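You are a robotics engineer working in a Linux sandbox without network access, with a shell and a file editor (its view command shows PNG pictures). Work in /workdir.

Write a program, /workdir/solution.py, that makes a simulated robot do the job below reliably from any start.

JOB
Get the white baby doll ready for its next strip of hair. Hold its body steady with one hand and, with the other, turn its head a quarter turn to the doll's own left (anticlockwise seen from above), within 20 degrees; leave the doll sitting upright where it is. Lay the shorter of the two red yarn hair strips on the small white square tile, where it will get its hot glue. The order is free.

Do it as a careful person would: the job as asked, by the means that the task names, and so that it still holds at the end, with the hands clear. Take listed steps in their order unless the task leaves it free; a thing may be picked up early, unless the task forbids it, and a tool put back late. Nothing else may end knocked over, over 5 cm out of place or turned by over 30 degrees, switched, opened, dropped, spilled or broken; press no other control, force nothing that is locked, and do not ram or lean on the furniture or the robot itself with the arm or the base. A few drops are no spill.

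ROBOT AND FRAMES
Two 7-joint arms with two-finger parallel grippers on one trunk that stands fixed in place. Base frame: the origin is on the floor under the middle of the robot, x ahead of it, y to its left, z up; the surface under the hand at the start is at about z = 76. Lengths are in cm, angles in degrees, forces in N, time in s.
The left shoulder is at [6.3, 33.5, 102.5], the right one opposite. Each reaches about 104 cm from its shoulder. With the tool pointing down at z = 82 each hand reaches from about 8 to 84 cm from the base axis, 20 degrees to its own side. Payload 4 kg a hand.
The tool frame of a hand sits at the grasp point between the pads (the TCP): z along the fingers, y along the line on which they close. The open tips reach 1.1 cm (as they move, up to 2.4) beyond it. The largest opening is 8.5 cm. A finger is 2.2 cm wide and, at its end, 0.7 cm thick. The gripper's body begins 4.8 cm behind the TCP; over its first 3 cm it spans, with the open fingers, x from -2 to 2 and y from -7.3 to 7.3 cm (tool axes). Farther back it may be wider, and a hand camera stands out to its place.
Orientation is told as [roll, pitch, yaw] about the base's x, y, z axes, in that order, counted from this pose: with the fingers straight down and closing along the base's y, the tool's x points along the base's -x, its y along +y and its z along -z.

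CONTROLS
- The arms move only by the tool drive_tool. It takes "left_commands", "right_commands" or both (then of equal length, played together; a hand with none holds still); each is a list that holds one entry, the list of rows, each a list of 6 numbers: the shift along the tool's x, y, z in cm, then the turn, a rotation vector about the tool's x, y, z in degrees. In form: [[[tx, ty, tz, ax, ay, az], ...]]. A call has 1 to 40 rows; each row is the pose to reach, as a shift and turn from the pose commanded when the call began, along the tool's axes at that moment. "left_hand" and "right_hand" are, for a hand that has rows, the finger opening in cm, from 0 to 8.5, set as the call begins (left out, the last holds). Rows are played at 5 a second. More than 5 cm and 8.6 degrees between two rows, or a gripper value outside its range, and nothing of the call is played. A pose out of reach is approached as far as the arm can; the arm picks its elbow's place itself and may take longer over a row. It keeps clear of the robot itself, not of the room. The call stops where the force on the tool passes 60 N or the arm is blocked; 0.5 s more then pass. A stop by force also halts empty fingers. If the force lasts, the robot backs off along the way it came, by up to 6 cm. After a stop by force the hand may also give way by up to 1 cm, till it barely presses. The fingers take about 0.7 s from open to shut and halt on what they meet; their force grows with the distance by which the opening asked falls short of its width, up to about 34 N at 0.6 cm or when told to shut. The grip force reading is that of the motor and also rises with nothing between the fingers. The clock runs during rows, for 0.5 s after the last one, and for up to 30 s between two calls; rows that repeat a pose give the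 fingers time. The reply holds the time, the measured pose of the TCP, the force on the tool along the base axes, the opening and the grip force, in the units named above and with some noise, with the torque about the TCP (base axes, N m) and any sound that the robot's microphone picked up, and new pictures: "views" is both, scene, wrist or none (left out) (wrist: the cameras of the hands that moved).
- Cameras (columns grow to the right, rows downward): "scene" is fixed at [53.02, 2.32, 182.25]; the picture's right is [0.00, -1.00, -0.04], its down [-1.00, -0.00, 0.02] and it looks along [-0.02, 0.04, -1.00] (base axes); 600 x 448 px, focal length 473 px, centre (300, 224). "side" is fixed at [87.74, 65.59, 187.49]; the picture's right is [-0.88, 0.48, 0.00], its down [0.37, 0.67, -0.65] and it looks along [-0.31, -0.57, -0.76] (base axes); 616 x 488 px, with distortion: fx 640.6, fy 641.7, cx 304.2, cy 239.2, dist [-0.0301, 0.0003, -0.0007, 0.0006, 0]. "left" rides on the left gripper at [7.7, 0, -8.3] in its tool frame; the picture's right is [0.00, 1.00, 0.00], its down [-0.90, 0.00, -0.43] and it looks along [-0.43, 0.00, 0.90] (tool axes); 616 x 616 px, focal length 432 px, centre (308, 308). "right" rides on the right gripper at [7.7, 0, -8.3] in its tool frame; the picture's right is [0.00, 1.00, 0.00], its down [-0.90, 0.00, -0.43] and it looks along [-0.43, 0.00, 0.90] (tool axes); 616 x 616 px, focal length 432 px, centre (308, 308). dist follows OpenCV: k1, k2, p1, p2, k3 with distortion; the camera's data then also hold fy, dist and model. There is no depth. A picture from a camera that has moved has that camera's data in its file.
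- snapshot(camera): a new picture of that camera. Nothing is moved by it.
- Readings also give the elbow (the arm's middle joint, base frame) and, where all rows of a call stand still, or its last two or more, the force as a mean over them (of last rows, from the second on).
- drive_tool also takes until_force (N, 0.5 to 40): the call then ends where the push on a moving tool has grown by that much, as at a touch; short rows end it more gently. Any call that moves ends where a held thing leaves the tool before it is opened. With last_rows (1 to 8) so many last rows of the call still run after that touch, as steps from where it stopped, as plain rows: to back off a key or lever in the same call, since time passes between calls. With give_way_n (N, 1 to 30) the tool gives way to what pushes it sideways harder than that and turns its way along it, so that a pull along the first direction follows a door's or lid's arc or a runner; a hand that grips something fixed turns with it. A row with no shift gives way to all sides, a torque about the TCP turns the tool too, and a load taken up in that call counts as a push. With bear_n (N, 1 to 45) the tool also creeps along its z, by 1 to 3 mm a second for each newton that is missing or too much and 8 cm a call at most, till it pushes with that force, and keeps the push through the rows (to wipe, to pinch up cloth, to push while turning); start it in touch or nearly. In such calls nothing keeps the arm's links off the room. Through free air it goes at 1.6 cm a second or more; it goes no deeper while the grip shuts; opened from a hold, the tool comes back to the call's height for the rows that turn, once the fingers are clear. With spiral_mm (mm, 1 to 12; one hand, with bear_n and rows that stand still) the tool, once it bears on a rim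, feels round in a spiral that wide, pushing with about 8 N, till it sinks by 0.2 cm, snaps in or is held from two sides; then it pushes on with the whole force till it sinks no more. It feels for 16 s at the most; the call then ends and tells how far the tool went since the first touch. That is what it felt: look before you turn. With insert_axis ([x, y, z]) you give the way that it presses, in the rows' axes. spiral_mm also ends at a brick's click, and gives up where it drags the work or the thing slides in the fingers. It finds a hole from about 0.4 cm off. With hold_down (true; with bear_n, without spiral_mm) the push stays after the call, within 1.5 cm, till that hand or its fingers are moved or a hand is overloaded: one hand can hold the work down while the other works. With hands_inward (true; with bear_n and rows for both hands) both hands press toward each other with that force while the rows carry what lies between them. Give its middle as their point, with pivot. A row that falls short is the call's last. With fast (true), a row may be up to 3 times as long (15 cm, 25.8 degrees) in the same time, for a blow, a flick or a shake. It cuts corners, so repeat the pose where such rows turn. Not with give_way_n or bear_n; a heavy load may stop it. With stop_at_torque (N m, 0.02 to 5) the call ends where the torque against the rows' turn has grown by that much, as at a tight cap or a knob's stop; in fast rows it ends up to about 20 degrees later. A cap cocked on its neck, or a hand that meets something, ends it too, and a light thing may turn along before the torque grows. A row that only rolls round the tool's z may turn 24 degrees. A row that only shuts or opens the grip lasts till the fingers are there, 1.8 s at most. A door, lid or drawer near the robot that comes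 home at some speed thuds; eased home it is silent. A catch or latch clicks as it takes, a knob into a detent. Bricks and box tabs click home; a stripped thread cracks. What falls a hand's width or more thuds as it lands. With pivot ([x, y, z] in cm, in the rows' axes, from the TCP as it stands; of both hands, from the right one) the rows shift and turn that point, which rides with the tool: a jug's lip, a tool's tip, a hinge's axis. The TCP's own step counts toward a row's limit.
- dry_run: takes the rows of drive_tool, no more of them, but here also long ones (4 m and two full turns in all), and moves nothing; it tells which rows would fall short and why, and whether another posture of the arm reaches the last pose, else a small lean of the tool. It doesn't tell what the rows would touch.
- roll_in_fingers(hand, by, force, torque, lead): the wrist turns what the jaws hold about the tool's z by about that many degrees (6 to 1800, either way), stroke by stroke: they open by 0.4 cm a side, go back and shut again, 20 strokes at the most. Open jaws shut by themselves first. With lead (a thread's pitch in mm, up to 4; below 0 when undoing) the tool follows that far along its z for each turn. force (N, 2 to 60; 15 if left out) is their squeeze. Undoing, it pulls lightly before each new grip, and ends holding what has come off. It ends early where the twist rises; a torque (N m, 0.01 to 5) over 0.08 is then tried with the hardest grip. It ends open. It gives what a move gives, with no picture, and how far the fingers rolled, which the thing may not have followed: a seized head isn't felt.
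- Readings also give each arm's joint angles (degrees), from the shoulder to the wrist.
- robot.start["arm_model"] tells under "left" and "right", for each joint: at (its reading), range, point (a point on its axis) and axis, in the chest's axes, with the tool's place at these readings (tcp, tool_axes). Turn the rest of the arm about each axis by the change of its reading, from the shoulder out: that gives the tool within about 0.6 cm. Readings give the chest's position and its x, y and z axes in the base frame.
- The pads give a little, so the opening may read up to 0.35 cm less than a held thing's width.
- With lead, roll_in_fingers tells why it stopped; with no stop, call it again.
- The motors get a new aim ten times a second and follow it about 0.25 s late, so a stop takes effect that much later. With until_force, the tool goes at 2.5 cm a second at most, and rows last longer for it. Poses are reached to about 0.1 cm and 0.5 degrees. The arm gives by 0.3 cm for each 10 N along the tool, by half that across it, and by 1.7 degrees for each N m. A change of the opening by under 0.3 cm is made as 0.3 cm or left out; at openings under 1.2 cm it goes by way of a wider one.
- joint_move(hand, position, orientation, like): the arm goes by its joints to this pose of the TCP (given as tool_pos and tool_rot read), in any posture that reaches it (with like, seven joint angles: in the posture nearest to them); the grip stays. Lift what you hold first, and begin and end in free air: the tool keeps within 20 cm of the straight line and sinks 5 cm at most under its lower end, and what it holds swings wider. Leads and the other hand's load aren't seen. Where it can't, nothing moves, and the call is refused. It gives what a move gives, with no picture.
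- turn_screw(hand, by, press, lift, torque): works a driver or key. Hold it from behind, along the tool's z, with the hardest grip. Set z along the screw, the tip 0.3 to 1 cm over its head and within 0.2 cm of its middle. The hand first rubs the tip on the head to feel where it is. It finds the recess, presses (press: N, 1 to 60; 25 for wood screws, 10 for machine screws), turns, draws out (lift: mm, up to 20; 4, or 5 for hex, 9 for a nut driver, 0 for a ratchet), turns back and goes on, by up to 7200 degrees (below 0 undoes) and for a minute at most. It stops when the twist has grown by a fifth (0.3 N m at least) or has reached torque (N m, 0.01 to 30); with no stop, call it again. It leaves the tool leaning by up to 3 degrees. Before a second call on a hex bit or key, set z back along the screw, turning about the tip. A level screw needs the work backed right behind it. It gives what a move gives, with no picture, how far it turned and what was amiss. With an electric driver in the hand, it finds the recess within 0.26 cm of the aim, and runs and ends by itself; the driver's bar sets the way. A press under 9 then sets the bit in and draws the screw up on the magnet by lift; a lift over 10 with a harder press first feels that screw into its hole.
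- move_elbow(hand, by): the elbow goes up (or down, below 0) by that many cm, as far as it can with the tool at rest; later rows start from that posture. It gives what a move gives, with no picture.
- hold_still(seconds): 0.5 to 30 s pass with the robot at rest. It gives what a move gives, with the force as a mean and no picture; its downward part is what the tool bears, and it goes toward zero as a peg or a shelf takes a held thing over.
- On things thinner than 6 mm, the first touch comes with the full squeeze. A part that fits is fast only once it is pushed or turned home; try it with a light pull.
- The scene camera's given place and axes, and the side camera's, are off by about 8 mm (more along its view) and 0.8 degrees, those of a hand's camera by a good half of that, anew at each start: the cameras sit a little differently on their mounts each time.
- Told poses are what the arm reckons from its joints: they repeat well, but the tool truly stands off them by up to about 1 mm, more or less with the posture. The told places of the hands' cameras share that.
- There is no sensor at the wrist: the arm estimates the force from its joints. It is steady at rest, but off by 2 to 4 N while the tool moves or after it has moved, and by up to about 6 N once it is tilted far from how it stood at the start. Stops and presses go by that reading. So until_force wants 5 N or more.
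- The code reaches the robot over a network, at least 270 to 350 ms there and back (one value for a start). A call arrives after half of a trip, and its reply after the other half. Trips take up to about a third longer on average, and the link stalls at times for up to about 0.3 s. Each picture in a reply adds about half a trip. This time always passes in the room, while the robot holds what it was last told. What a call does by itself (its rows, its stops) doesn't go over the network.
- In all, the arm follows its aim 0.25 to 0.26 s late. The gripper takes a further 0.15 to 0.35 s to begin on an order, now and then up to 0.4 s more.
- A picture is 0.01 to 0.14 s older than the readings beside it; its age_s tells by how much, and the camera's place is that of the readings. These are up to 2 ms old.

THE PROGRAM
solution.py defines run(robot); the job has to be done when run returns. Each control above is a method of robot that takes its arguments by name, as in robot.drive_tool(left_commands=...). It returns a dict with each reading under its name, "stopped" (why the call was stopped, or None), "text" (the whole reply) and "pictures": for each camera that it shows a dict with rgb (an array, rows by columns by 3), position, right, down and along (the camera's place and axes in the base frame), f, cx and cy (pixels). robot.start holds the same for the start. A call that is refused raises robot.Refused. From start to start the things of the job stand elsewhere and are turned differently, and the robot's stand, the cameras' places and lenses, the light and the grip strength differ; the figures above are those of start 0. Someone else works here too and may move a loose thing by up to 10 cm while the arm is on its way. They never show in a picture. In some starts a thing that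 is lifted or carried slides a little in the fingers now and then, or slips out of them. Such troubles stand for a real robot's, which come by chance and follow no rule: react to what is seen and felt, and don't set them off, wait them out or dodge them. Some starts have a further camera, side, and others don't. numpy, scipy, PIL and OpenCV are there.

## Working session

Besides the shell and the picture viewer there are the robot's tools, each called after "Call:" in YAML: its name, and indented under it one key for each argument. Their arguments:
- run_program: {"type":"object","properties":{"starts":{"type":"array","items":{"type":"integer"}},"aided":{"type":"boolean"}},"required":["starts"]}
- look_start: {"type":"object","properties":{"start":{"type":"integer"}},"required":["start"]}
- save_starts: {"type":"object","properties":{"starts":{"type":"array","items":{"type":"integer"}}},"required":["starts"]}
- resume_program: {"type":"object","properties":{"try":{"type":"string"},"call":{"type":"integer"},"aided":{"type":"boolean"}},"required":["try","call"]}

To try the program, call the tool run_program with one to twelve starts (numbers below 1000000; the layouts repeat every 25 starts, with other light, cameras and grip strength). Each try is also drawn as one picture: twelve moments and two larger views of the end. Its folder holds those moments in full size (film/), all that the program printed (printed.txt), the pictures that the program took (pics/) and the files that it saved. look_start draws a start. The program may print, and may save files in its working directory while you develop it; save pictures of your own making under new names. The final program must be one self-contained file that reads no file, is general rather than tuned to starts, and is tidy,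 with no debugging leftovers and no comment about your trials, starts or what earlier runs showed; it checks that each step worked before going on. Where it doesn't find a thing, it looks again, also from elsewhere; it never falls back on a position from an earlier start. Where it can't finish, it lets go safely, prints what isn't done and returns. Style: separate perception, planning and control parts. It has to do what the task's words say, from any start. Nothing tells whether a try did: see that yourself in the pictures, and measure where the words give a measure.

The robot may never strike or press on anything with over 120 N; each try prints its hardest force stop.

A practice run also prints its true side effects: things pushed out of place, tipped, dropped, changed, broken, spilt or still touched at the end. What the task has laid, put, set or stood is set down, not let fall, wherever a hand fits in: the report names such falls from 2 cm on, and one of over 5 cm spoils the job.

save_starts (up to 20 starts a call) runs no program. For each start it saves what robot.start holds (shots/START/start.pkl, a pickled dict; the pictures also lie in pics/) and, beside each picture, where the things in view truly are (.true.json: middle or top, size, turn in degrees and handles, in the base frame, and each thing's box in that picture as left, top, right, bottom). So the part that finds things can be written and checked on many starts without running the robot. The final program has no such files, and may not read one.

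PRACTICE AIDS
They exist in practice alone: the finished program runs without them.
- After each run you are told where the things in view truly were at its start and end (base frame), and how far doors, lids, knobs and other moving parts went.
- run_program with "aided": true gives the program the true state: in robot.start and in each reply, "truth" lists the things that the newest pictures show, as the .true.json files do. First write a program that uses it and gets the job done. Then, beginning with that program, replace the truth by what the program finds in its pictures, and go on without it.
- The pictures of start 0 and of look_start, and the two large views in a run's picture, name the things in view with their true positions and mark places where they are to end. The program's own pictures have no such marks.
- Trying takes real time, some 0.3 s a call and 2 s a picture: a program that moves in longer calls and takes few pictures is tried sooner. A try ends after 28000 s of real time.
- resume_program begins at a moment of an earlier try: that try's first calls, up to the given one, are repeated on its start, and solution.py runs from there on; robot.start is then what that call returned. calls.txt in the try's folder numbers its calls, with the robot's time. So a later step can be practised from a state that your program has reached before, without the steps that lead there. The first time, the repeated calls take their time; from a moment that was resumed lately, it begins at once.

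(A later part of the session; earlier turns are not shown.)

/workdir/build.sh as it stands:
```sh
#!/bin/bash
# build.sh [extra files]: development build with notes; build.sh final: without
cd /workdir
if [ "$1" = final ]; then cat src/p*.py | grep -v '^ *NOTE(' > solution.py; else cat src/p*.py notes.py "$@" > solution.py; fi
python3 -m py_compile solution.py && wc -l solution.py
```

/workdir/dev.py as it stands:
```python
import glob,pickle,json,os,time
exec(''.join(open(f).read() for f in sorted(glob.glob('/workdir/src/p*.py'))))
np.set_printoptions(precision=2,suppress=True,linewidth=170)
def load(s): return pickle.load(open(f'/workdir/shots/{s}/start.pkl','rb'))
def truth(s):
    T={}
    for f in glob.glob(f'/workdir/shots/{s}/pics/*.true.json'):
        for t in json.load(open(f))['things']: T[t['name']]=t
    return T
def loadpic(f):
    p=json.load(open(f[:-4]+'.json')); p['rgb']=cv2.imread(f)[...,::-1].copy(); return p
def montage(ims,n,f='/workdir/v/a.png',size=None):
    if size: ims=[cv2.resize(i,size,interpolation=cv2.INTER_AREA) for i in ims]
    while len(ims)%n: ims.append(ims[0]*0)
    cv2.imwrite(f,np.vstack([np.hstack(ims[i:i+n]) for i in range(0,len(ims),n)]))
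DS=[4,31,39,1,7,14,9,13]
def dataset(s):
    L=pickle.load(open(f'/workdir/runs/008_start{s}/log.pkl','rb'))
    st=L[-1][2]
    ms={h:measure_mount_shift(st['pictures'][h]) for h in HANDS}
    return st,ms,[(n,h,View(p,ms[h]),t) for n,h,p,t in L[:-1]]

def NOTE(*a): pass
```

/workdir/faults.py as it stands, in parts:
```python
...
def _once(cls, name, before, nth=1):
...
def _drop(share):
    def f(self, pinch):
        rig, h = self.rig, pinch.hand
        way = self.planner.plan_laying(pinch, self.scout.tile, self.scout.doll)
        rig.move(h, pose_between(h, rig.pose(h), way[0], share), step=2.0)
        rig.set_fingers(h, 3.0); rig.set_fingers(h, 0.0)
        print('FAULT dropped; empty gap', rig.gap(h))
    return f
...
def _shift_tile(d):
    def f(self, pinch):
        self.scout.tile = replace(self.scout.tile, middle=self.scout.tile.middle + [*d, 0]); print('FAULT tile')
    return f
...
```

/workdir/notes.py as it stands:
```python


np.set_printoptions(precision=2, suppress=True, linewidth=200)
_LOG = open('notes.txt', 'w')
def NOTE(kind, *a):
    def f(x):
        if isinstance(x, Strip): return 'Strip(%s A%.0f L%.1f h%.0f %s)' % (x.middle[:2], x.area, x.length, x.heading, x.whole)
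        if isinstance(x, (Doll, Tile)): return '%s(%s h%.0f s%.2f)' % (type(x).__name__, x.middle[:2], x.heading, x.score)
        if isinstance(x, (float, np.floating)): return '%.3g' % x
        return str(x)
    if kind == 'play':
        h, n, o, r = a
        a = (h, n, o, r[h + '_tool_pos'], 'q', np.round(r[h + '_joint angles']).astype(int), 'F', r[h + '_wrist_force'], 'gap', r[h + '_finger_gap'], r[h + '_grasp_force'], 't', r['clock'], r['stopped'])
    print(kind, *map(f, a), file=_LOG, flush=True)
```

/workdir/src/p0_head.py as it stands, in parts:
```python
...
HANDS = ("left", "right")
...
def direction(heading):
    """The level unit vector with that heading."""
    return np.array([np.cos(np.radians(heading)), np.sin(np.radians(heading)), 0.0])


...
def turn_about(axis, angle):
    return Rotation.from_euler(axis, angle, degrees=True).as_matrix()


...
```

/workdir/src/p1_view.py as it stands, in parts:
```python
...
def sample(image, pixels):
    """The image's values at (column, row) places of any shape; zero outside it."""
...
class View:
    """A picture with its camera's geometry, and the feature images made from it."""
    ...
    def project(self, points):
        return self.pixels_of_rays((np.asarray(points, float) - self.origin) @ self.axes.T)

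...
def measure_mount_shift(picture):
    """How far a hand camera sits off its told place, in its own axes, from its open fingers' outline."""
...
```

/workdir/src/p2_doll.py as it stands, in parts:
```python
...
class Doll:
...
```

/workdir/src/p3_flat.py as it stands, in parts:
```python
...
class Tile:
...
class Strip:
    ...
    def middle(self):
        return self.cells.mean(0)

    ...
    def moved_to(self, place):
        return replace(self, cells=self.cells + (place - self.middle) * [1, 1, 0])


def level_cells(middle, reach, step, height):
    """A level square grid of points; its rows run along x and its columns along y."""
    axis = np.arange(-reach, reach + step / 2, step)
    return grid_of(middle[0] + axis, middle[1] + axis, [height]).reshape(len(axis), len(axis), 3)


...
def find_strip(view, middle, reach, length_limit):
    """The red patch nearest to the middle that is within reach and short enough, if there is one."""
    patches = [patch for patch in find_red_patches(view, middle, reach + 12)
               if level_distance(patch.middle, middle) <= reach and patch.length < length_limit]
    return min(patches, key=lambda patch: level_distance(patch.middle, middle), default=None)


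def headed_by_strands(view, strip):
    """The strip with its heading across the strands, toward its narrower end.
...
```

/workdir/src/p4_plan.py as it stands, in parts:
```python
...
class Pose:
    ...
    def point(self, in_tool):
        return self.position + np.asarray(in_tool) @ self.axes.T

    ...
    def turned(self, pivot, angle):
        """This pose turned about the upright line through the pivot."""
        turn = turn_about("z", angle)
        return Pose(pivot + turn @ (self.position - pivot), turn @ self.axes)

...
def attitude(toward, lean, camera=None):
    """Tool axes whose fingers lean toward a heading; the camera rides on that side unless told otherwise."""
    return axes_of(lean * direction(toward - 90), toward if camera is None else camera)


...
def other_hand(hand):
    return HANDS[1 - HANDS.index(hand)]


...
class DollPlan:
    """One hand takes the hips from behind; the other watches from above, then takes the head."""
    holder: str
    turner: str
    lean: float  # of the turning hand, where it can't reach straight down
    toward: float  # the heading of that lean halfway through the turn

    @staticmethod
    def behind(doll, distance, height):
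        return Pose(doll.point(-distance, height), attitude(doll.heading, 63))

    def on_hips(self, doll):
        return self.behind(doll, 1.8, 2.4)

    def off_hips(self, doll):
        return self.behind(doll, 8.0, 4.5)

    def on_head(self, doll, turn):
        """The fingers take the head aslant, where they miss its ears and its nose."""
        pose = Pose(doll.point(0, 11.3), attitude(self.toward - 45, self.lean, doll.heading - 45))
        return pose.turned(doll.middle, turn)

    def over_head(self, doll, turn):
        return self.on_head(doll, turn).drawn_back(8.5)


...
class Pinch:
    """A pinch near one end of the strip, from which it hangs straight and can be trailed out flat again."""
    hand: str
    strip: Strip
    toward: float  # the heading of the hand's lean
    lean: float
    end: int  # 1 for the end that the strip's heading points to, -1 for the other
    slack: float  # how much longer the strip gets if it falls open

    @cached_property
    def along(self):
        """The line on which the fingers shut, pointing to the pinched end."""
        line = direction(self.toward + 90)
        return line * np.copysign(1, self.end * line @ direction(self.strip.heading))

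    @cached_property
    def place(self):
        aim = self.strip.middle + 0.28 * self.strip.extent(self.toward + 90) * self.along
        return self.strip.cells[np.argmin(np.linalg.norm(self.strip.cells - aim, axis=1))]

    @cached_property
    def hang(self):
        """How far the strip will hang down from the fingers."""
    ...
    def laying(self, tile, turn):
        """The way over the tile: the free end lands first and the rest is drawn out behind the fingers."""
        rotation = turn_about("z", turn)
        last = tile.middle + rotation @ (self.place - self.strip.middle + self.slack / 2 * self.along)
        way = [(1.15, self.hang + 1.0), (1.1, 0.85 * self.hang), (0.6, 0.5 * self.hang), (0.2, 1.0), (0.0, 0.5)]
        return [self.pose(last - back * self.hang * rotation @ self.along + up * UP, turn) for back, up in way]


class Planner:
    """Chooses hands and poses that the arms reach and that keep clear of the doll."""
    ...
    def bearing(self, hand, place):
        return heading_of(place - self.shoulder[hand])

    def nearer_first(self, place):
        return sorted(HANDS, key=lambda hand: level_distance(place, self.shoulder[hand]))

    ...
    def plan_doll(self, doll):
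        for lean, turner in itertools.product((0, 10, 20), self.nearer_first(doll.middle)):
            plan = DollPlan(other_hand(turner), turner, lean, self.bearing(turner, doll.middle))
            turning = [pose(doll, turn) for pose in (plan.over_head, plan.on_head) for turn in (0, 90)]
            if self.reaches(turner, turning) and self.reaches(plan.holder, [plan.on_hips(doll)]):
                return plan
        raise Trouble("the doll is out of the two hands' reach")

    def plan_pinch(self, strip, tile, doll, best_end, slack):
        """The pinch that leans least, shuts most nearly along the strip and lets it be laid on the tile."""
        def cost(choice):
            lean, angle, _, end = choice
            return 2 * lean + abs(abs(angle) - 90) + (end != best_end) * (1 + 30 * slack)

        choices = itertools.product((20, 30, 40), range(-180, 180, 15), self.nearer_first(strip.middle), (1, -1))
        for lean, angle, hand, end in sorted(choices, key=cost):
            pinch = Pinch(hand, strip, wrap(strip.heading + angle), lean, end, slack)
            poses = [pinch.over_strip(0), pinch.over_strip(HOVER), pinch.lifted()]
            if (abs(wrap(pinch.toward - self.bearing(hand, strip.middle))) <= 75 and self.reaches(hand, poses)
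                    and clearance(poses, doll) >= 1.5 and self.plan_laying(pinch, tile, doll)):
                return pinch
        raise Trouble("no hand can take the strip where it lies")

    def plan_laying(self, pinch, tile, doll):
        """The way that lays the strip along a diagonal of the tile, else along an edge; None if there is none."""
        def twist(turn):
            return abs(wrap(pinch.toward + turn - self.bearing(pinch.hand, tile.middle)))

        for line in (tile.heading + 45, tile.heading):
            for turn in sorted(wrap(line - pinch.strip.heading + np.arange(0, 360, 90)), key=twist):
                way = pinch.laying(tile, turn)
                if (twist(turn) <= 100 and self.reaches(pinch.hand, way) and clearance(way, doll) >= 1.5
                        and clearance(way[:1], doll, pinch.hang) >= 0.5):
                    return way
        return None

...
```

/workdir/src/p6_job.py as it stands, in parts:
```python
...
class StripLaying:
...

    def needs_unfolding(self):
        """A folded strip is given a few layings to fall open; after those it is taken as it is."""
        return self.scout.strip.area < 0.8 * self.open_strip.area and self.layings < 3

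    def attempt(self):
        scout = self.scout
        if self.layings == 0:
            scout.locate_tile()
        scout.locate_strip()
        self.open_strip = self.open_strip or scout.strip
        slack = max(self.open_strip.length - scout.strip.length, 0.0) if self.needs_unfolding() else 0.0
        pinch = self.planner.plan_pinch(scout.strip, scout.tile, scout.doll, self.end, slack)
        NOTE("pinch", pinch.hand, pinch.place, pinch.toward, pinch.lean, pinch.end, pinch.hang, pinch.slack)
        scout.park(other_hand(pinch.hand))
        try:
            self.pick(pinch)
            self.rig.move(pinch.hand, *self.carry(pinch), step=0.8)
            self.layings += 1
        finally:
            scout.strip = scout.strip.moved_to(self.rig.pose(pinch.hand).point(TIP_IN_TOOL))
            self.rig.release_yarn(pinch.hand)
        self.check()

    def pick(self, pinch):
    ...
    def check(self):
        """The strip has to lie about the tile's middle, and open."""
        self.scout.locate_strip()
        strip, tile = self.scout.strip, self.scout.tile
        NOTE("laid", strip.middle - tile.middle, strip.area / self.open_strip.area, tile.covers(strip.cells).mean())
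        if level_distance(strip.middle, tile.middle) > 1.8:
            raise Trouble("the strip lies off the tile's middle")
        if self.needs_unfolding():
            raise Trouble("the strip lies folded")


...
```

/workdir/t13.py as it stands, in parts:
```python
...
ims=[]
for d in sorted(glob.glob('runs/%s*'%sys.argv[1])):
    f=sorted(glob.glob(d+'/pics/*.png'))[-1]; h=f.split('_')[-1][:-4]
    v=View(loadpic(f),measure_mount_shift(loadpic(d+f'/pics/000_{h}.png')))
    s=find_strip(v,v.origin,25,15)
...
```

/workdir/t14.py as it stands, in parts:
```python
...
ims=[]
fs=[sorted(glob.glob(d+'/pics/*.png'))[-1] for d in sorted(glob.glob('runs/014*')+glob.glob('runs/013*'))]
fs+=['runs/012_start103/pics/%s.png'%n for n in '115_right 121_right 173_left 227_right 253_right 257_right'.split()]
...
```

Call:
run_program:
  starts: [107,109,112,114]
  aided: true

```text
start 107: the program ran to its end; ended at 151 s after 67 calls; force stops 0; side effects: none; picture: runs/015_start107/film.png
truly, at the start (base frame, cm): baby doll middle [63.8, 0.0, 79.5], turned -90.0 degrees; doll head middle [64.0, 0.0, 86.0], turned to -0.0 degrees (shut 0.0, open 90.0); yarn hair strip middle [85.3, 13.7, 76.1], its own corners [[84.2, 19.2, 76.1], [82.0, 10.7, 76.1], [88.5, 11.0, 76.1], [89.0, 16.7, 76.1]], 100% lying open; drip tile middle [50.0, 18.0, 76.3], turned -90.0 degrees; doll right arm middle [65.6, -3.5, 80.5], turned to -0.0 degrees (shut 0.0, open 60.0); doll left arm middle [65.6, 3.5, 80.5], turned to -0.0 degrees (shut 0.0, open 60.0); doll right leg middle [66.9, -2.5, 77.1], turned to -0.0 degrees (shut 0.0, open 80.0); display base middle [65.0, -33.5, 76.6], turned -90.0 degrees; doll left leg middle [66.9, 2.5, 77.1], turned to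 -0.0 degrees (shut 0.0, open 80.0); moss bag middle [72.9, -21.0, 77.0]
truly, at the end (base frame, cm): baby doll middle [63.8, 0.0, 79.5], turned -90.0 degrees; doll head middle [64.0, 0.0, 86.0], turned to -0.0 degrees (shut 0.0, open 90.0); yarn hair strip middle [49.3, 18.3, 76.9], its own corners [[50.1, 23.3, 77.2], [45.4, 17.1, 76.3], [51.0, 14.6, 76.7], [53.4, 19.1, 77.4]], 98% lying open; drip tile middle [50.0, 18.0, 76.3], turned -90.0 degrees; display base middle [65.0, -33.5, 76.6], turned -90.0 degrees; silicone finger cap middle [64.7, 20.5, 76.7], turned 159.0 degrees; silicone finger cap middle [70.0, 22.3, 76.7], turned -137.0 degrees; silicone finger cap middle [73.0, 30.1, 76.7], turned -161.0 degrees; glue gun trigger middle [76.3, 35.0, 77.7], turned to -0.0 degrees (shut 0.0, open 17.0); moss bag middle [72.9, -21.0, 77.0]
truly, parts that move: doll head turns from 0 (shut) to 90 (open) degrees: -0 at the start, -0 to -0 on the way, -0 at the end; doll right arm turns from 0 (shut) to 60 (open) degrees: -0 at the start, -0 to -0 on the way, -0 at the end; doll left arm turns from 0 (shut) to 60 (open) degrees: -0 at the start, -0 to -0 on the way, -0 at the end; doll right leg turns from 0 (shut) to 80 (open) degrees: -0 at the start, -0 to -0 on the way, -0 at the end; doll left leg turns from 0 (shut) to 80 (open) degrees: -0 at the start, -0 to -0 on the way, -0 at the end; glue gun trigger turns from 0 (shut) to 17 (open) degrees: -0 at the start, -0 to -0 on the way, -0 at the end; glue gun switch slides from 0 (shut) to 8 (open) mm: 8 at the start, 8 to 8 on the way, 8 at the end; loaded glue stick slides from 0 (shut) to 110 (open) mm: 0 at the start, 0 to 0 on the way, 0 at the end
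FAULT dropped at 0.44
While laying the shorter strip on the tile: the strip has slipped from the fingers.
While laying the shorter strip on the tile: the strip lies off the tile's middle.
Done: the head is turned and the shorter strip lies on the tile.

start 109: the program ran to its end; ended at 194 s after 87 calls; force stops 0; side effects: none; picture: runs/015_start109/film.png
truly, at the start (base frame, cm): baby doll middle [58.8, -15.0, 79.5], turned -90.0 degrees; doll head middle [59.0, -15.0, 86.0], turned to -0.0 degrees (shut 0.0, open 90.0); yarn hair strip middle [80.3, -1.4, 76.1], its own corners [[79.2, 4.2, 76.1], [77.0, -4.3, 76.1], [83.5, -4.0, 76.1], [84.0, 1.7, 76.1]], 100% lying open; drip tile middle [45.0, 3.0, 76.3], turned -90.0 degrees; silicone finger cap middle [59.8, 5.7, 76.7], turned 161.0 degrees; silicone finger cap middle [65.0, 7.3, 76.7], turned -137.0 degrees; silicone finger cap middle [68.0, 15.1, 76.7], turned -161.0 degrees; doll left arm middle [60.6, -11.5, 80.5], turned to -0.0 degrees (shut 0.0, open 60.0); glue gun trigger middle [71.3, 19.9, 77.7], turned to -0.0 degrees (shut 0.0, open 17.0); glue gun switch middle [72.3, 24.4, 79.5], slid to 0.8 (shut 0.0, open 0.8); loaded glue stick middle [68.3, 28.6, 77.7], slid to 0.0 (shut 0.0, open 11.0)
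truly, at the end (base frame, cm): baby doll middle [58.8, -15.0, 79.5], turned -90.0 degrees; doll head middle [59.0, -15.0, 86.0], turned to -0.0 degrees (shut 0.0, open 90.0); yarn hair strip middle [45.4, 4.0, 76.8], its own corners [[45.7, 8.4, 76.1], [41.9, 3.2, 76.7], [47.7, 0.4, 76.7], [46.9, 3.5, 76.7]], 84% lying open; drip tile middle [45.0, 3.0, 76.3], turned -90.0 degrees; doll right arm middle [60.6, -18.5, 80.5], turned to -0.0 degrees (shut 0.0, open 60.0); glue gun switch middle [72.3, 24.4, 79.5], slid to 0.8 (shut 0.0, open 0.8); loaded glue stick middle [68.3, 28.6, 77.7], slid to 0.0 (shut 0.0, open 11.0); doll left arm middle [60.6, -11.5, 80.5], turned to -0.0 degrees (shut 0.0, open 60.0); moss bag middle [67.9, -36.0, 77.0]; doll right leg middle [61.9, -17.6, 77.1], turned to -0.0 degrees (shut 0.0, open 80.0); hot glue gun middle [72.9, 19.2, 77.7], turned -30.0 degrees; glue gun trigger middle [71.3, 19.9, 77.7], turned to -0.0 degrees (shut 0.0, open 17.0); doll left leg middle [61.9, -12.5, 77.1], turned to -0.0 degrees (shut 0.0, open 80.0); silicone finger cap middle [68.0, 15.1, 76.7], turned -161.0 degrees
truly, parts that move: doll head turns from 0 (shut) to 90 (open) degrees: -0 at the start, -0 to -0 on the way, -0 at the end; doll left arm turns from 0 (shut) to 60 (open) degrees: -0 at the start, -0 to -0 on the way, -0 at the end; glue gun trigger turns from 0 (shut) to 17 (open) degrees: -0 at the start, -0 to -0 on the way, -0 at the end; glue gun switch slides from 0 (shut) to 8 (open) mm: 8 at the start, 8 to 8 on the way, 8 at the end; loaded glue stick slides from 0 (shut) to 110 (open) mm: 0 at the start, 0 to 0 on the way, 0 at the end; doll right arm turns from 0 (shut) to 60 (open) degrees: -0 at the start, -0 to -0 on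 the way, -0 at the end; doll right leg turns from 0 (shut) to 80 (open) degrees: -0 at the start, -0 to -0 on the way, -0 at the end; doll left leg turns from 0 (shut) to 80 (open) degrees: -0 at the start, -0 to -0 on the way, -0 at the end
FAULT dropped at 0.11
While laying the shorter strip on the tile: the strip has slipped from the fingers.
While laying the shorter strip on the tile: the strip lies off the tile's middle.
While laying the shorter strip on the tile: the strip lies folded.
Done: the head is turned and the shorter strip lies on the tile.

start 112: the program ran to its end; ended at 247 s after 100 calls; force stops 0; side effects: none; picture: runs/015_start112/film.png
truly, at the start (base frame, cm): baby doll middle [53.8, -10.0, 79.5], turned -90.0 degrees; doll head middle [54.0, -10.0, 86.0], turned to -0.0 degrees (shut 0.0, open 90.0); yarn hair strip middle [75.3, 3.6, 76.1], its own corners [[74.2, 9.2, 76.1], [72.0, 0.7, 76.1], [78.5, 1.0, 76.1], [79.0, 6.7, 76.1]], 100% lying open; drip tile middle [40.0, 8.0, 76.3], turned -90.0 degrees; silicone finger cap middle [54.8, 10.7, 76.7], turned 161.0 degrees; doll right arm middle [55.6, -13.5, 80.5], turned to -0.0 degrees (shut 0.0, open 60.0); silicone finger cap middle [60.0, 12.3, 76.7], turned -137.0 degrees; doll left arm middle [55.6, -6.5, 80.5], turned to -0.0 degrees (shut 0.0, open 60.0); silicone finger cap middle [63.0, 20.1, 76.7], turned -161.0 degrees; doll right leg middle [56.9, -12.6, 77.1], turned to -0.0 degrees (shut 0.0, open 80.0); glue gun trigger middle [66.3, 24.9, 77.7], turned to -0.0 degrees (shut 0.0, open 17.0); doll left leg middle [56.9, -7.5, 77.1], turned to -0.0 degrees (shut 0.0, open 80.0); glue gun switch middle [67.3, 29.4, 79.5], slid to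 0.8 (shut 0.0, open 0.8); hot glue gun middle [67.9, 24.2, 77.7], turned -30.0 degrees; loaded glue stick middle [63.3, 33.6, 77.7], slid to 0.0 (shut 0.0, open 11.0); moss bag middle [62.9, -31.0, 77.0]
truly, at the end (base frame, cm): baby doll middle [53.8, -10.0, 79.5], turned -90.0 degrees; doll head middle [54.0, -10.0, 86.0], turned to -0.0 degrees (shut 0.0, open 90.0); yarn hair strip middle [38.1, 7.0, 76.9], its own corners [[37.3, 12.0, 76.7], [35.3, 5.5, 76.6], [41.4, 4.2, 76.7], [39.2, 6.9, 76.7]], 79% lying open; drip tile middle [40.0, 8.0, 76.3], turned -90.0 degrees; loaded glue stick middle [63.3, 33.6, 77.7], slid to 0.0 (shut 0.0, open 11.0); doll right arm middle [55.6, -13.5, 80.5], turned to -0.0 degrees (shut 0.0, open 60.0); moss bag middle [62.9, -31.0, 77.0]; hot glue gun middle [67.9, 24.2, 77.7], turned -30.0 degrees; glue gun trigger middle [66.3, 24.9, 77.7], turned to -0.0 degrees (shut 0.0, open 17.0); silicone finger cap middle [63.0, 20.1, 76.7], turned -161.0 degrees; display base middle [55.0, -43.5, 76.6], turned -90.0 degrees; glue gun stand middle [73.7, 22.5, 77.7], turned to 0.0 degrees (shut 70.0, open 0.0); doll left arm middle [55.6, -6.5, 80.5], turned to -0.0 degrees (shut 0.0, open 60.0); doll right leg middle [56.9, -12.6, 77.1], turned to -0.0 degrees (shut 0.0, open 80.0); glue trimming middle [70.2, -21.2, 76.1], its own corners [[68.8, -20.0, 76.1], [70.3, -21.8, 76.1], [71.4, -22.0, 76.1], [71.5, -21.3, 76.1]], 100% lying open; silicone finger cap middle [60.0, 12.3, 76.7], turned -137.0 degrees
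truly, parts that move: doll head turns from 0 (shut) to 90 (open) degrees: -0 at the start, -0 to -0 on the way, -0 at the end; doll right arm turns from 0 (shut) to 60 (open) degrees: -0 at the start, -0 to -0 on the way, -0 at the end; doll left arm turns from 0 (shut) to 60 (open) degrees: -0 at the start, -0 to -0 on the way, -0 at the end; doll right leg turns from 0 (shut) to 80 (open) degrees: -0 at the start, -0 to -0 on the way, -0 at the end; glue gun trigger turns from 0 (shut) to 17 (open) degrees: -0 at the start, -0 to -0 on the way, -0 at the end; doll left leg turns from 0 (shut) to 80 (open) degrees: -0 at the start, -0 to -0 on the way, -0 at the end; glue gun switch slides from 0 (shut) to 8 (open) mm: 8 at the start, 8 to 8 on the way, 8 at the end; loaded glue stick slides from 0 (shut) to 110 (open) mm: 0 at the start, 0 to 0 on the way, 0 at the end
FAULT dropped at 0.04
While laying the shorter strip on the tile: the strip has slipped from the fingers.
While laying the shorter strip on the tile: the strip lies off the tile's middle.
While laying the shorter strip on the tile: the strip lies off the tile's middle.
Done: the head is turned and the shorter strip lies on the tile.

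start 114: the program ran to its end; ended at 228 s after 89 calls; force stops 0; side effects: none; picture: runs/015_start114/film.png
truly, at the start (base frame, cm): baby doll middle [53.8, -20.0, 79.5], turned -90.0 degrees; doll head middle [54.0, -20.0, 86.0], turned to -0.0 degrees (shut 0.0, open 90.0); yarn hair strip middle [75.3, -6.4, 76.1], its own corners [[74.2, -0.8, 76.1], [72.0, -9.3, 76.1], [78.5, -9.0, 76.1], [79.0, -3.3, 76.1]], 100% lying open; drip tile middle [40.0, -2.0, 76.3], turned -90.0 degrees; doll right arm middle [55.6, -23.5, 80.5], turned to -0.0 degrees (shut 0.0, open 60.0); doll left arm middle [55.6, -16.5, 80.5], turned to -0.0 degrees (shut 0.0, open 60.0); doll right leg middle [56.9, -22.6, 77.1], turned to -0.0 degrees (shut 0.0, open 80.0); moss bag middle [62.9, -41.0, 77.0]; display base middle [55.0, -53.5, 76.6], turned -90.0 degrees; doll left leg middle [56.9, -17.5, 77.1], turned to -0.0 degrees (shut 0.0, open 80.0)
truly, at the end (base frame, cm): baby doll middle [53.8, -20.0, 79.5], turned -90.0 degrees; doll head middle [54.0, -20.0, 86.0], turned to -0.0 degrees (shut 0.0, open 90.0); yarn hair strip middle [39.8, -3.8, 77.0], its own corners [[34.6, -4.5, 76.6], [42.2, -6.9, 77.1], [42.8, -1.0, 76.7], [37.8, -0.4, 77.7]], 95% lying open; drip tile middle [40.0, -2.0, 76.3], turned -90.0 degrees; doll right arm middle [55.6, -23.5, 80.5], turned to -0.0 degrees (shut 0.0, open 60.0); doll left arm middle [55.6, -16.5, 80.5], turned to -0.0 degrees (shut 0.0, open 60.0); glue gun switch middle [67.3, 19.4, 79.5], slid to 0.8 (shut 0.0, open 0.8); loaded glue stick middle [63.3, 23.6, 77.7], slid to 0.0 (shut 0.0, open 11.0); doll right leg middle [56.9, -22.6, 77.1], turned to -0.0 degrees (shut 0.0, open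 80.0); moss bag middle [62.9, -41.0, 77.0]; doll left leg middle [56.9, -17.5, 77.1], turned to -0.0 degrees (shut 0.0, open 80.0); hot glue gun middle [67.9, 14.2, 77.7], turned -30.0 degrees; glue gun cord middle [60.4, 42.3, 76.6]; glue gun trigger middle [66.3, 14.9, 77.7], turned to -0.0 degrees (shut 0.0, open 17.0); glue trimming middle [70.2, -31.2, 76.1], its own corners [[68.8, -30.0, 76.1], [70.3, -31.8, 76.1], [71.4, -32.0, 76.1], [71.5, -31.3, 76.1]], 100% lying open
truly, parts that move: doll head turns from 0 (shut) to 90 (open) degrees: -0 at the start, -0 to -0 on the way, -0 at the end; doll right arm turns from 0 (shut) to 60 (open) degrees: -0 at the start, -0 to -0 on the way, -0 at the end; doll left arm turns from 0 (shut) to 60 (open) degrees: -0 at the start, -0 to -0 on the way, -0 at the end; doll right leg turns from 0 (shut) to 80 (open) degrees: -0 at the start, -0 to -0 on the way, -0 at the end; doll left leg turns from 0 (shut) to 80 (open) degrees: -0 at the start, -0 to -0 on the way, -0 at the end; glue gun switch slides from 0 (shut) to 8 (open) mm: 8 at the start, 8 to 8 on the way, 8 at the end; loaded glue stick slides from 0 (shut) to 110 (open) mm: 0 at the start, 0 to 0 on the way, 0 at the end; glue gun trigger turns from 0 (shut) to 17 (open) degrees: -0 at the start, -0 to -0 on the way, -0 at the end
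FAULT dropped at 0.01
While laying the shorter strip on the tile: the strip has slipped from the fingers.
While laying the shorter strip on the tile: the strip lies folded.
While laying the shorter strip on the tile: the strip lies folded.
Done: the head is turned and the shorter strip lies on the tile.
```

```bash
cd /workdir; for d in runs/015*; do echo $d; grep -E '^(pinch|laid|close Strip|close None)' $d/notes.txt | cut -c1-120; done
cat > t15.py <<'E'
from dev import *
import sys,re
rows=[]
for d in sorted(glob.glob('runs/%s*'%sys.argv[1])):
    ims=[]
    ms={h:measure_mount_shift(loadpic(d+f'/pics/000_{h}.png')) for h in HANDS}
    for f in sorted(glob.glob(d+'/pics/*.png'))[4:]:
        h=f.split('_')[-1][:-4]
        if h not in HANDS: continue
        v=View(loadpic(f),ms[h])
        if not 97<v.origin[2]<108: continue
        s=find_strip(v,v.origin,20,15)
        if s is None or not s.whole: continue
        g=level_cells(s.middle,7,0.07,76.3)[::-1,::-1]
        im=sample(v.rgb,v.project(g))[...,::-1].copy()
        e=direction(headed_by_strands(v,s).heading); cv2.arrowedLine(im,(100,100),(int(100-70*e[1]),int(100-70*e[0])),(0,255,0),1)
        cv2.putText(im,'%s A%.0f'%(f[-13:-4].lstrip('s/'),s.area),(3,15),0,0.5,(255,0,0),1)
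        ims.append(im)
    ims=ims[1:8]; rows+=ims+[ims[0]*0]*(7-len(ims))
montage(rows,7)
E
python3 t15.py 015
```

```text
runs/015_start107
close Strip([85.74 13.74] A53 L10.6 h71 True)
pinch left [84.98 10.95 76.3 ] -15.9 30 1 8.12 0
close None
close Strip([69.5  18.05] A28 L7.2 h146 True)
pinch left [68.7  16.89 76.3 ] -36.3 20 1 9.73 5.36
close Strip([48.76 16.36] A46 L8.6 h-138 True)
laid [-1.3  -1.52 -0.3 ] 0.851 0.724
close Strip([48.75 16.29] A45 L8.5 h-138 True)
pinch left [47.16 14.36 76.3 ] -40.4 20 1 7.07 0
close Strip([49.6  18.05] A46 L8.6 h-136 True)
laid [-0.42  0.27 -0.3 ] 0.862 0.891
runs/015_start109
close Strip([80.59 -1.09] A54 L10.6 h72 True)
pinch right [79.98 -4.03 76.3 ] -12.1 30 1 8.29 0
close None
close Strip([73.65  0.43] A31 L7.0 h-167 True)
pinch left [73.5 -1.1 76.3] -2.69 20 1 9.78 4.97
close Strip([43.42  1.76] A41 L9.0 h59 True)
laid [-1.6  -1.18 -0.3 ] 0.757 0.746
close Strip([43.42  1.67] A40 L8.9 h60 True)
pinch left [41.62  0.36 76.3 ] -52.2 20 1 9.26 2.54
close Strip([44.02  1.78] A40 L8.9 h64 True)
laid [-1.08 -1.18 -0.3 ] 0.748 0.805
close Strip([44.01  1.75] A41 L8.9 h64 True)
pinch left [45.62  3.38 76.3 ] -45 20 1 8.77 2.33
close Strip([45.85  3.66] A39 L8.6 h67 True)
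laid [ 0.67  0.68 -0.3 ] 0.729 0.898
runs/015_start112
close Strip([75.71  4.13] A54 L10.6 h73 True)
pinch left [75.15  1.22 76.3 ] -11.1 20 1 8.26 0
close None
close Strip([73.01  5.06] A34 L6.9 h174 True)
pinch left [72.74  3.27 76.3 ] -6.93 20 1 9.36 4.3
close Strip([38.56  7.  ] A40 L8.6 h65 True)
laid [-1.42 -1.28 -0.3 ] 0.729 0.81
close Strip([38.57  6.92] A39 L8.5 h67 True)
pinch left [36.96  5.4  76.3 ] -47.7 20 1 9.2 2.67
close Strip([38.4  7.1] A39 L8.2 h83 True)
laid [-1.66 -1.08 -0.3 ] 0.723 0.79
close Strip([38.36  7.08] A39 L8.2 h84 True)
pinch left [37.   5.7 76.3] -44.9 20 1 9.4 3.27
close Strip([38.67  7.22] A40 L8.4 h92 True)
laid [-1.41 -0.92 -0.3 ] 0.734 0.837
runs/015_start114
close Strip([75.63 -6.23] A53 L10.6 h72 True)
pinch right [75.23 -9.21 76.3 ] -6.36 20 1 8.26 0
close None
close Strip([71.5  -6.44] A32 L7.2 h174 True)
pinch right [71.74 -8.15 76.3 ] 9.75 20 1 9.42 4.58
close Strip([41.22 -3.07] A40 L8.9 h153 True)
laid [ 1.3  -0.85 -0.3 ] 0.749 0.813
close Strip([41.26 -3.1 ] A40 L9.0 h155 True)
pinch right [39.42 -1.47 76.3 ] 48.9 20 1 8.51 2.02
close Strip([39.06 -1.07] A42 L9.1 h148 True)
laid [-0.82  1.07 -0.3 ] 0.799 0.836
close Strip([39.04 -1.04] A43 L9.0 h148 True)
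pinch right [41.06 -2.47 76.3 ] 55.1 20 1 7.15 0
close Strip([39.69 -3.55] A44 L8.8 h159 True)
laid [-0.27 -1.37 -0.3 ] 0.826 0.825
```

View /workdir/v/a.png

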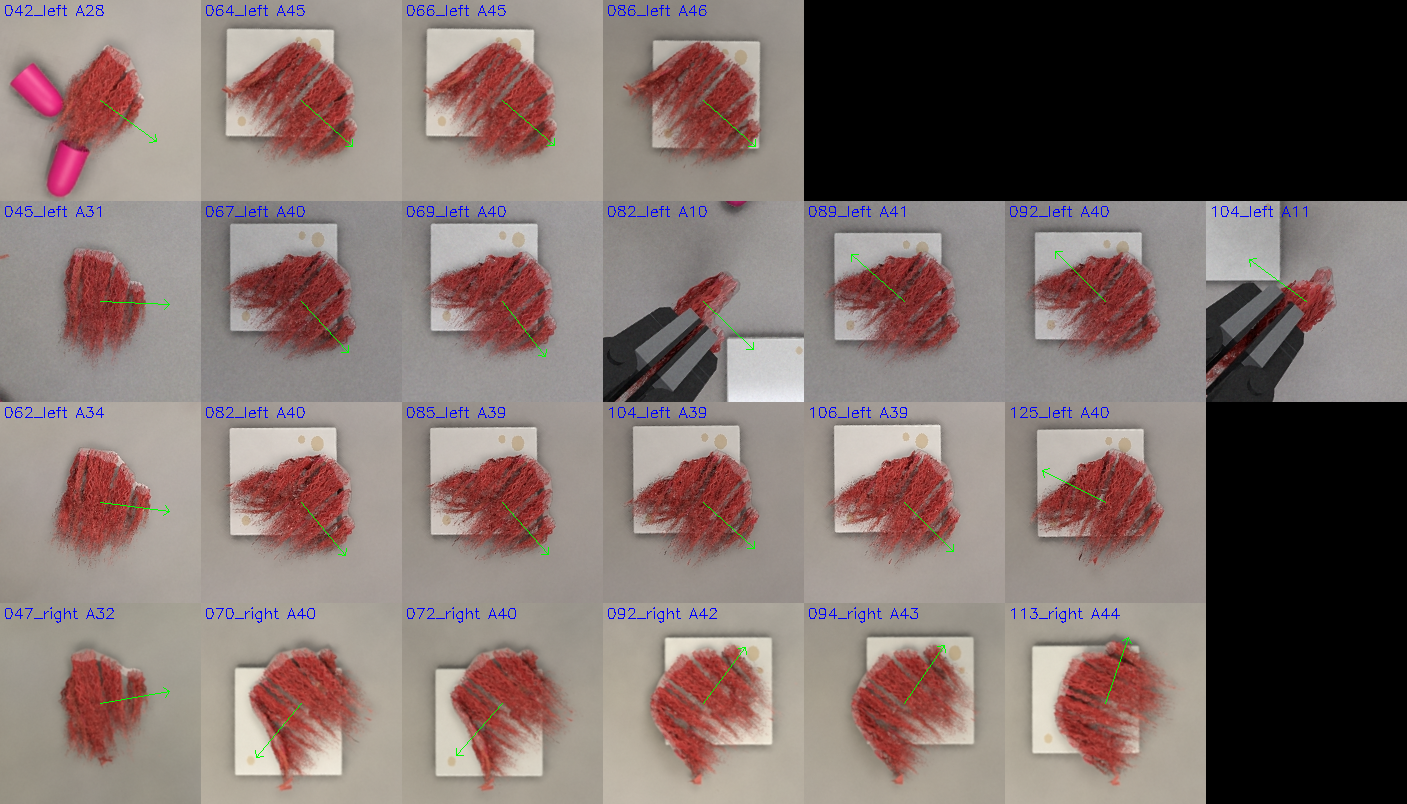

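```bash
cd /workdir; cat > ed.py <<'E'
def sub(p,*pairs):
    s=open(p).read()
    for a,b in pairs:
        assert s.count(a)==1,(p,a)
        s=s.replace(a,b)
    open(p,'w').write(s)
E
python3 - <<'E'
from ed import sub
sub('src/p4_plan.py',
('''    slack: float  # how much longer the strip gets if it falls open
''','''    hang: float  # how far the strip will hang down from the fingers
'''),
('''    @cached_property
    def hang(self):
        """How far the strip will hang down from the fingers."""
        return float(np.linalg.norm(self.strip.cells - self.place, axis=1).max()) + self.slack

''',''),
(' + self.slack / 2 * self.along)',')'),
('''doll, best_end, slack):
        """The pinch that leans least, shuts most nearly along the strip and lets it be laid on the tile."""
''','''doll, best_end, open_length):
        """The pinch that leans least, shuts most nearly along the strip and lets it be laid on the tile.

        The more the strip is folded, the more it matters by which end it is taken.
        """
'''),
('(end != best_end) * (1 + 30 * slack)','(end != best_end) * (1 + 30 * folded)'),
('''        choices = itertools.product((20, 30, 40)''','''        folded = max(open_length - strip.length, 0.0)
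        choices = itertools.product((20, 30, 40)'''),
('lean, end, slack)','lean, end, 0.8 * open_length)'))
sub('src/p6_job.py',
('''    def needs_unfolding(self):
        """A folded strip is given a few layings to fall open; after those it is taken as it is."""
        return self.scout.strip.area < 0.8 * self.open_strip.area and self.layings < 3

''',''),
('''        slack = max(self.open_strip.length - scout.strip.length, 0.0) if self.needs_unfolding() else 0.0
''',''),
('self.end, slack)','self.end, self.open_strip.length)'),
('pinch.hang, pinch.slack)','pinch.hang)'),
('''        if self.needs_unfolding():
''','''        if strip.area < 0.7 * self.open_strip.area and self.layings < 3:
'''),
(''', and open."""''','''; a folded one is given three layings to fall open."""'''))
E
cat > t16.py <<'E'
from dev import *
st=load(0); P=Planner(st)
d='runs/013_start109/pics/'; f=sorted(glob.glob(d+'*.png'))[-4]; h=f.split('_')[-1][:-4]
v=View(loadpic(f),measure_mount_shift(loadpic(d+f'000_{h}.png'))); S=headed_by_strands(v,find_strip(v,v.origin,25,15)); print(S.middle,S.heading,S.length)
rng=np.random.default_rng(0)
from collections import Counter
C=Counter(); t=time.time()
for i in range(400):
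    dm=np.array([rng.choice([54,59,64]),rng.choice([-20,-15,-10,-5,0]),76.])
    sm,tm=dm+[21.6,13.7,0],dm+[-14,18,0.6]; k=i%4
    sh=rng.uniform(3,10)*direction(rng.uniform(0,360)); rot=rng.uniform(-30,30)
    doll=Doll(dm+sh*(k==1),rot*(k==1),.5); tile=Tile(tm+sh*(k==2),rot*(k==2),.9)
    s=S.moved_to(sm+sh*(k==3))
    if k==3: s=replace(s,cells=s.middle+(s.cells-s.middle)@turn_about('z',rot).T,heading=s.heading+rot)
    try: p=P.plan_doll(doll); C['doll',k==1,p.turner,p.lean]+=1
    except Trouble: print('doll fail',doll.middle,doll.heading)
    try: p=P.plan_pinch(s,tile,doll,1,s.length); C['pinch',k,p.hand,p.lean,p.end]+=1
    except Trouble: print('pinch fail',k,s.middle,tile.middle,doll.middle)
for c in sorted(C): print(c,C[c])
print(time.time()-t)
E
python3 t16.py
```

```text
[80.57 -1.17 76.3 ] -105.64479064941406 10.661915722661858
pinch fail 3 [95.06  5.56 76.3 ] [50.  13.  76.6] [64. -5. 76.]
pinch fail 3 [94.58 -7.37 76.3 ] [50.  -2.  76.6] [ 64. -20.  76.]
doll fail [ 52.77 -26.24  76.  ] 25.58963593807711
doll fail [ 70.52 -24.54  76.  ] 23.66945426080845
doll fail [ 66.97 -23.58  76.  ] 15.877207834381025
('doll', False, 'left', 0) 66
('doll', False, 'right', 0) 234
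('doll', True, 'left', 0) 13
('doll', True, 'left', 10) 1
('doll', True, 'right', 0) 77
('doll', True, 'right', 10) 5
('doll', True, 'right', 20) 1
('pinch', 0, 'left', 20, 1) 36
('pinch', 0, 'left', 30, 1) 28
('pinch', 0, 'right', 20, 1) 13
('pinch', 0, 'right', 30, 1) 16
('pinch', 0, 'right', 40, 1) 7
('pinch', 1, 'left', 20, 1) 47
('pinch', 1, 'left', 30, 1) 21
('pinch', 1, 'right', 20, 1) 14
('pinch', 1, 'right', 30, 1) 13
('pinch', 1, 'right', 40, 1) 5
('pinch', 2, 'left', 20, 1) 37
('pinch', 2, 'left', 30, 1) 22
('pinch', 2, 'right', 20, 1) 19
('pinch', 2, 'right', 30, 1) 12
('pinch', 2, 'right', 40, 1) 10
('pinch', 3, 'left', 20, 1) 40
('pinch', 3, 'left', 30, -1) 1
('pinch', 3, 'left', 30, 1) 19
('pinch', 3, 'left', 40, 1) 10
('pinch', 3, 'right', 20, 1) 18
('pinch', 3, 'right', 30, 1) 4
('pinch', 3, 'right', 40, 1) 6
1.5020182132720947
```

```bash
cd /workdir; python3 - <<'E'
from ed import sub
sub('src/p4_plan.py',
('''    turner: str
    lean: float  # of the turning''','''    turner: str
    swing: float  # of the holding hand round the doll, where it can't get straight behind it
    lean: float  # of the turning'''),
('''    @staticmethod
    def behind(doll, distance, height):
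        return Pose(doll.point(-distance, height), attitude(doll.heading, 63))
''','''    def behind(self, doll, distance, height):
        return Pose(doll.point(-distance, height), attitude(doll.heading, 63)).turned(doll.middle, self.swing)
'''),
('''        for lean, turner in itertools.product((0, 10, 20), self.nearer_first(doll.middle)):
            plan = DollPlan(other_hand(turner), turner, lean, self.bearing(turner, doll.middle))
''','''        for swing, lean, turner in itertools.product((0, -10, 10, -20, 20), (0, 10, 20), self.nearer_first(doll.middle)):
            plan = DollPlan(other_hand(turner), turner, swing, lean, self.bearing(turner, doll.middle))
'''),
('itertools.product((20, 30, 40), range(-180, 180, 15)','itertools.product((20, 30, 40, 50), range(-180, 180, 15)'))
E
sed -i 's/range(400)/range(2000)/; s/p.turner,p.lean\]/p.turner,p.lean,p.swing]/' t16.py; python3 t16.py | grep -v "'pinch', [012]"; awk 'length>120{print FILENAME": "FNR}' src/*.py
```

```text
[80.57 -1.17 76.3 ] -105.64479064941406 10.661915722661858
('doll', False, 'left', 0, 0) 322
('doll', False, 'right', 0, 0) 1178
('doll', True, 'left', 0, 0) 61
('doll', True, 'left', 10, 0) 10
('doll', True, 'left', 20, 0) 1
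('doll', True, 'right', 0, -20) 1
('doll', True, 'right', 0, -10) 13
('doll', True, 'right', 0, 0) 391
('doll', True, 'right', 10, 0) 18
('doll', True, 'right', 20, 0) 5
('pinch', 3, 'left', 20, -1) 1
('pinch', 3, 'left', 20, 1) 201
('pinch', 3, 'left', 30, -1) 4
('pinch', 3, 'left', 30, 1) 89
('pinch', 3, 'left', 40, -1) 7
('pinch', 3, 'left', 40, 1) 60
('pinch', 3, 'left', 50, 1) 16
('pinch', 3, 'right', 20, 1) 80
('pinch', 3, 'right', 30, 1) 22
('pinch', 3, 'right', 40, 1) 18
('pinch', 3, 'right', 50, 1) 2
7.547960519790649
src/p4_plan.py: 213
```

```bash
cd /workdir; python3 - <<'E'
from ed import sub
sub('src/p4_plan.py',
('''        for swing, lean, turner in itertools.product((0, -10, 10, -20, 20), (0, 10, 20), self.nearer_first(doll.middle)):
''','''        choices = itertools.product((0, -10, 10, -20, 20), (0, 10, 20), self.nearer_first(doll.middle))
        for swing, lean, turner in choices:
'''))
E
cat > f4.py <<'E'


_CASES = {(64, 0): (20, 20, 50, 'tile'), (54, -20): (-20, 10, 40, 'strip'), (59, -15): (-10, 20, 50, 'drop')}
_case = []
_pd, _pp = Planner.plan_doll, Planner.plan_pinch
def _plan_doll(self, doll):
    if not _case:
        _case.extend(min(_CASES.items(), key=lambda c: np.hypot(*(doll.middle[:2] - c[0])))[1]); print('FAULT', _case)
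        if _case[3] == 'tile': _once(StripLaying, 'carry', _shift_tile((-4, 9)))
        if _case[3] == 'strip': _once(StripLaying, 'pick', _shift_strip)
        if _case[3] == 'drop': _once(StripLaying, 'carry', _drop(0.75))
    return replace(_pd(self, doll), swing=_case[0], lean=_case[1])
def _shift_strip(self, pinch):
    print('FAULT strip')
    StripLaying.pick(self, replace(pinch, strip=pinch.strip.moved_to(pinch.strip.middle + [-3, 2, 0])))
    return True
def _plan_pinch(self, *a):
    p = _pp(self, *a)
    return replace(p, lean=_case[2]) if p.strip.middle[0] > 72 else p
Planner.plan_doll, Planner.plan_pinch = _plan_doll, _plan_pinch
E
./build.sh faults.py f4.py
```

```text
1208 solution.py
```

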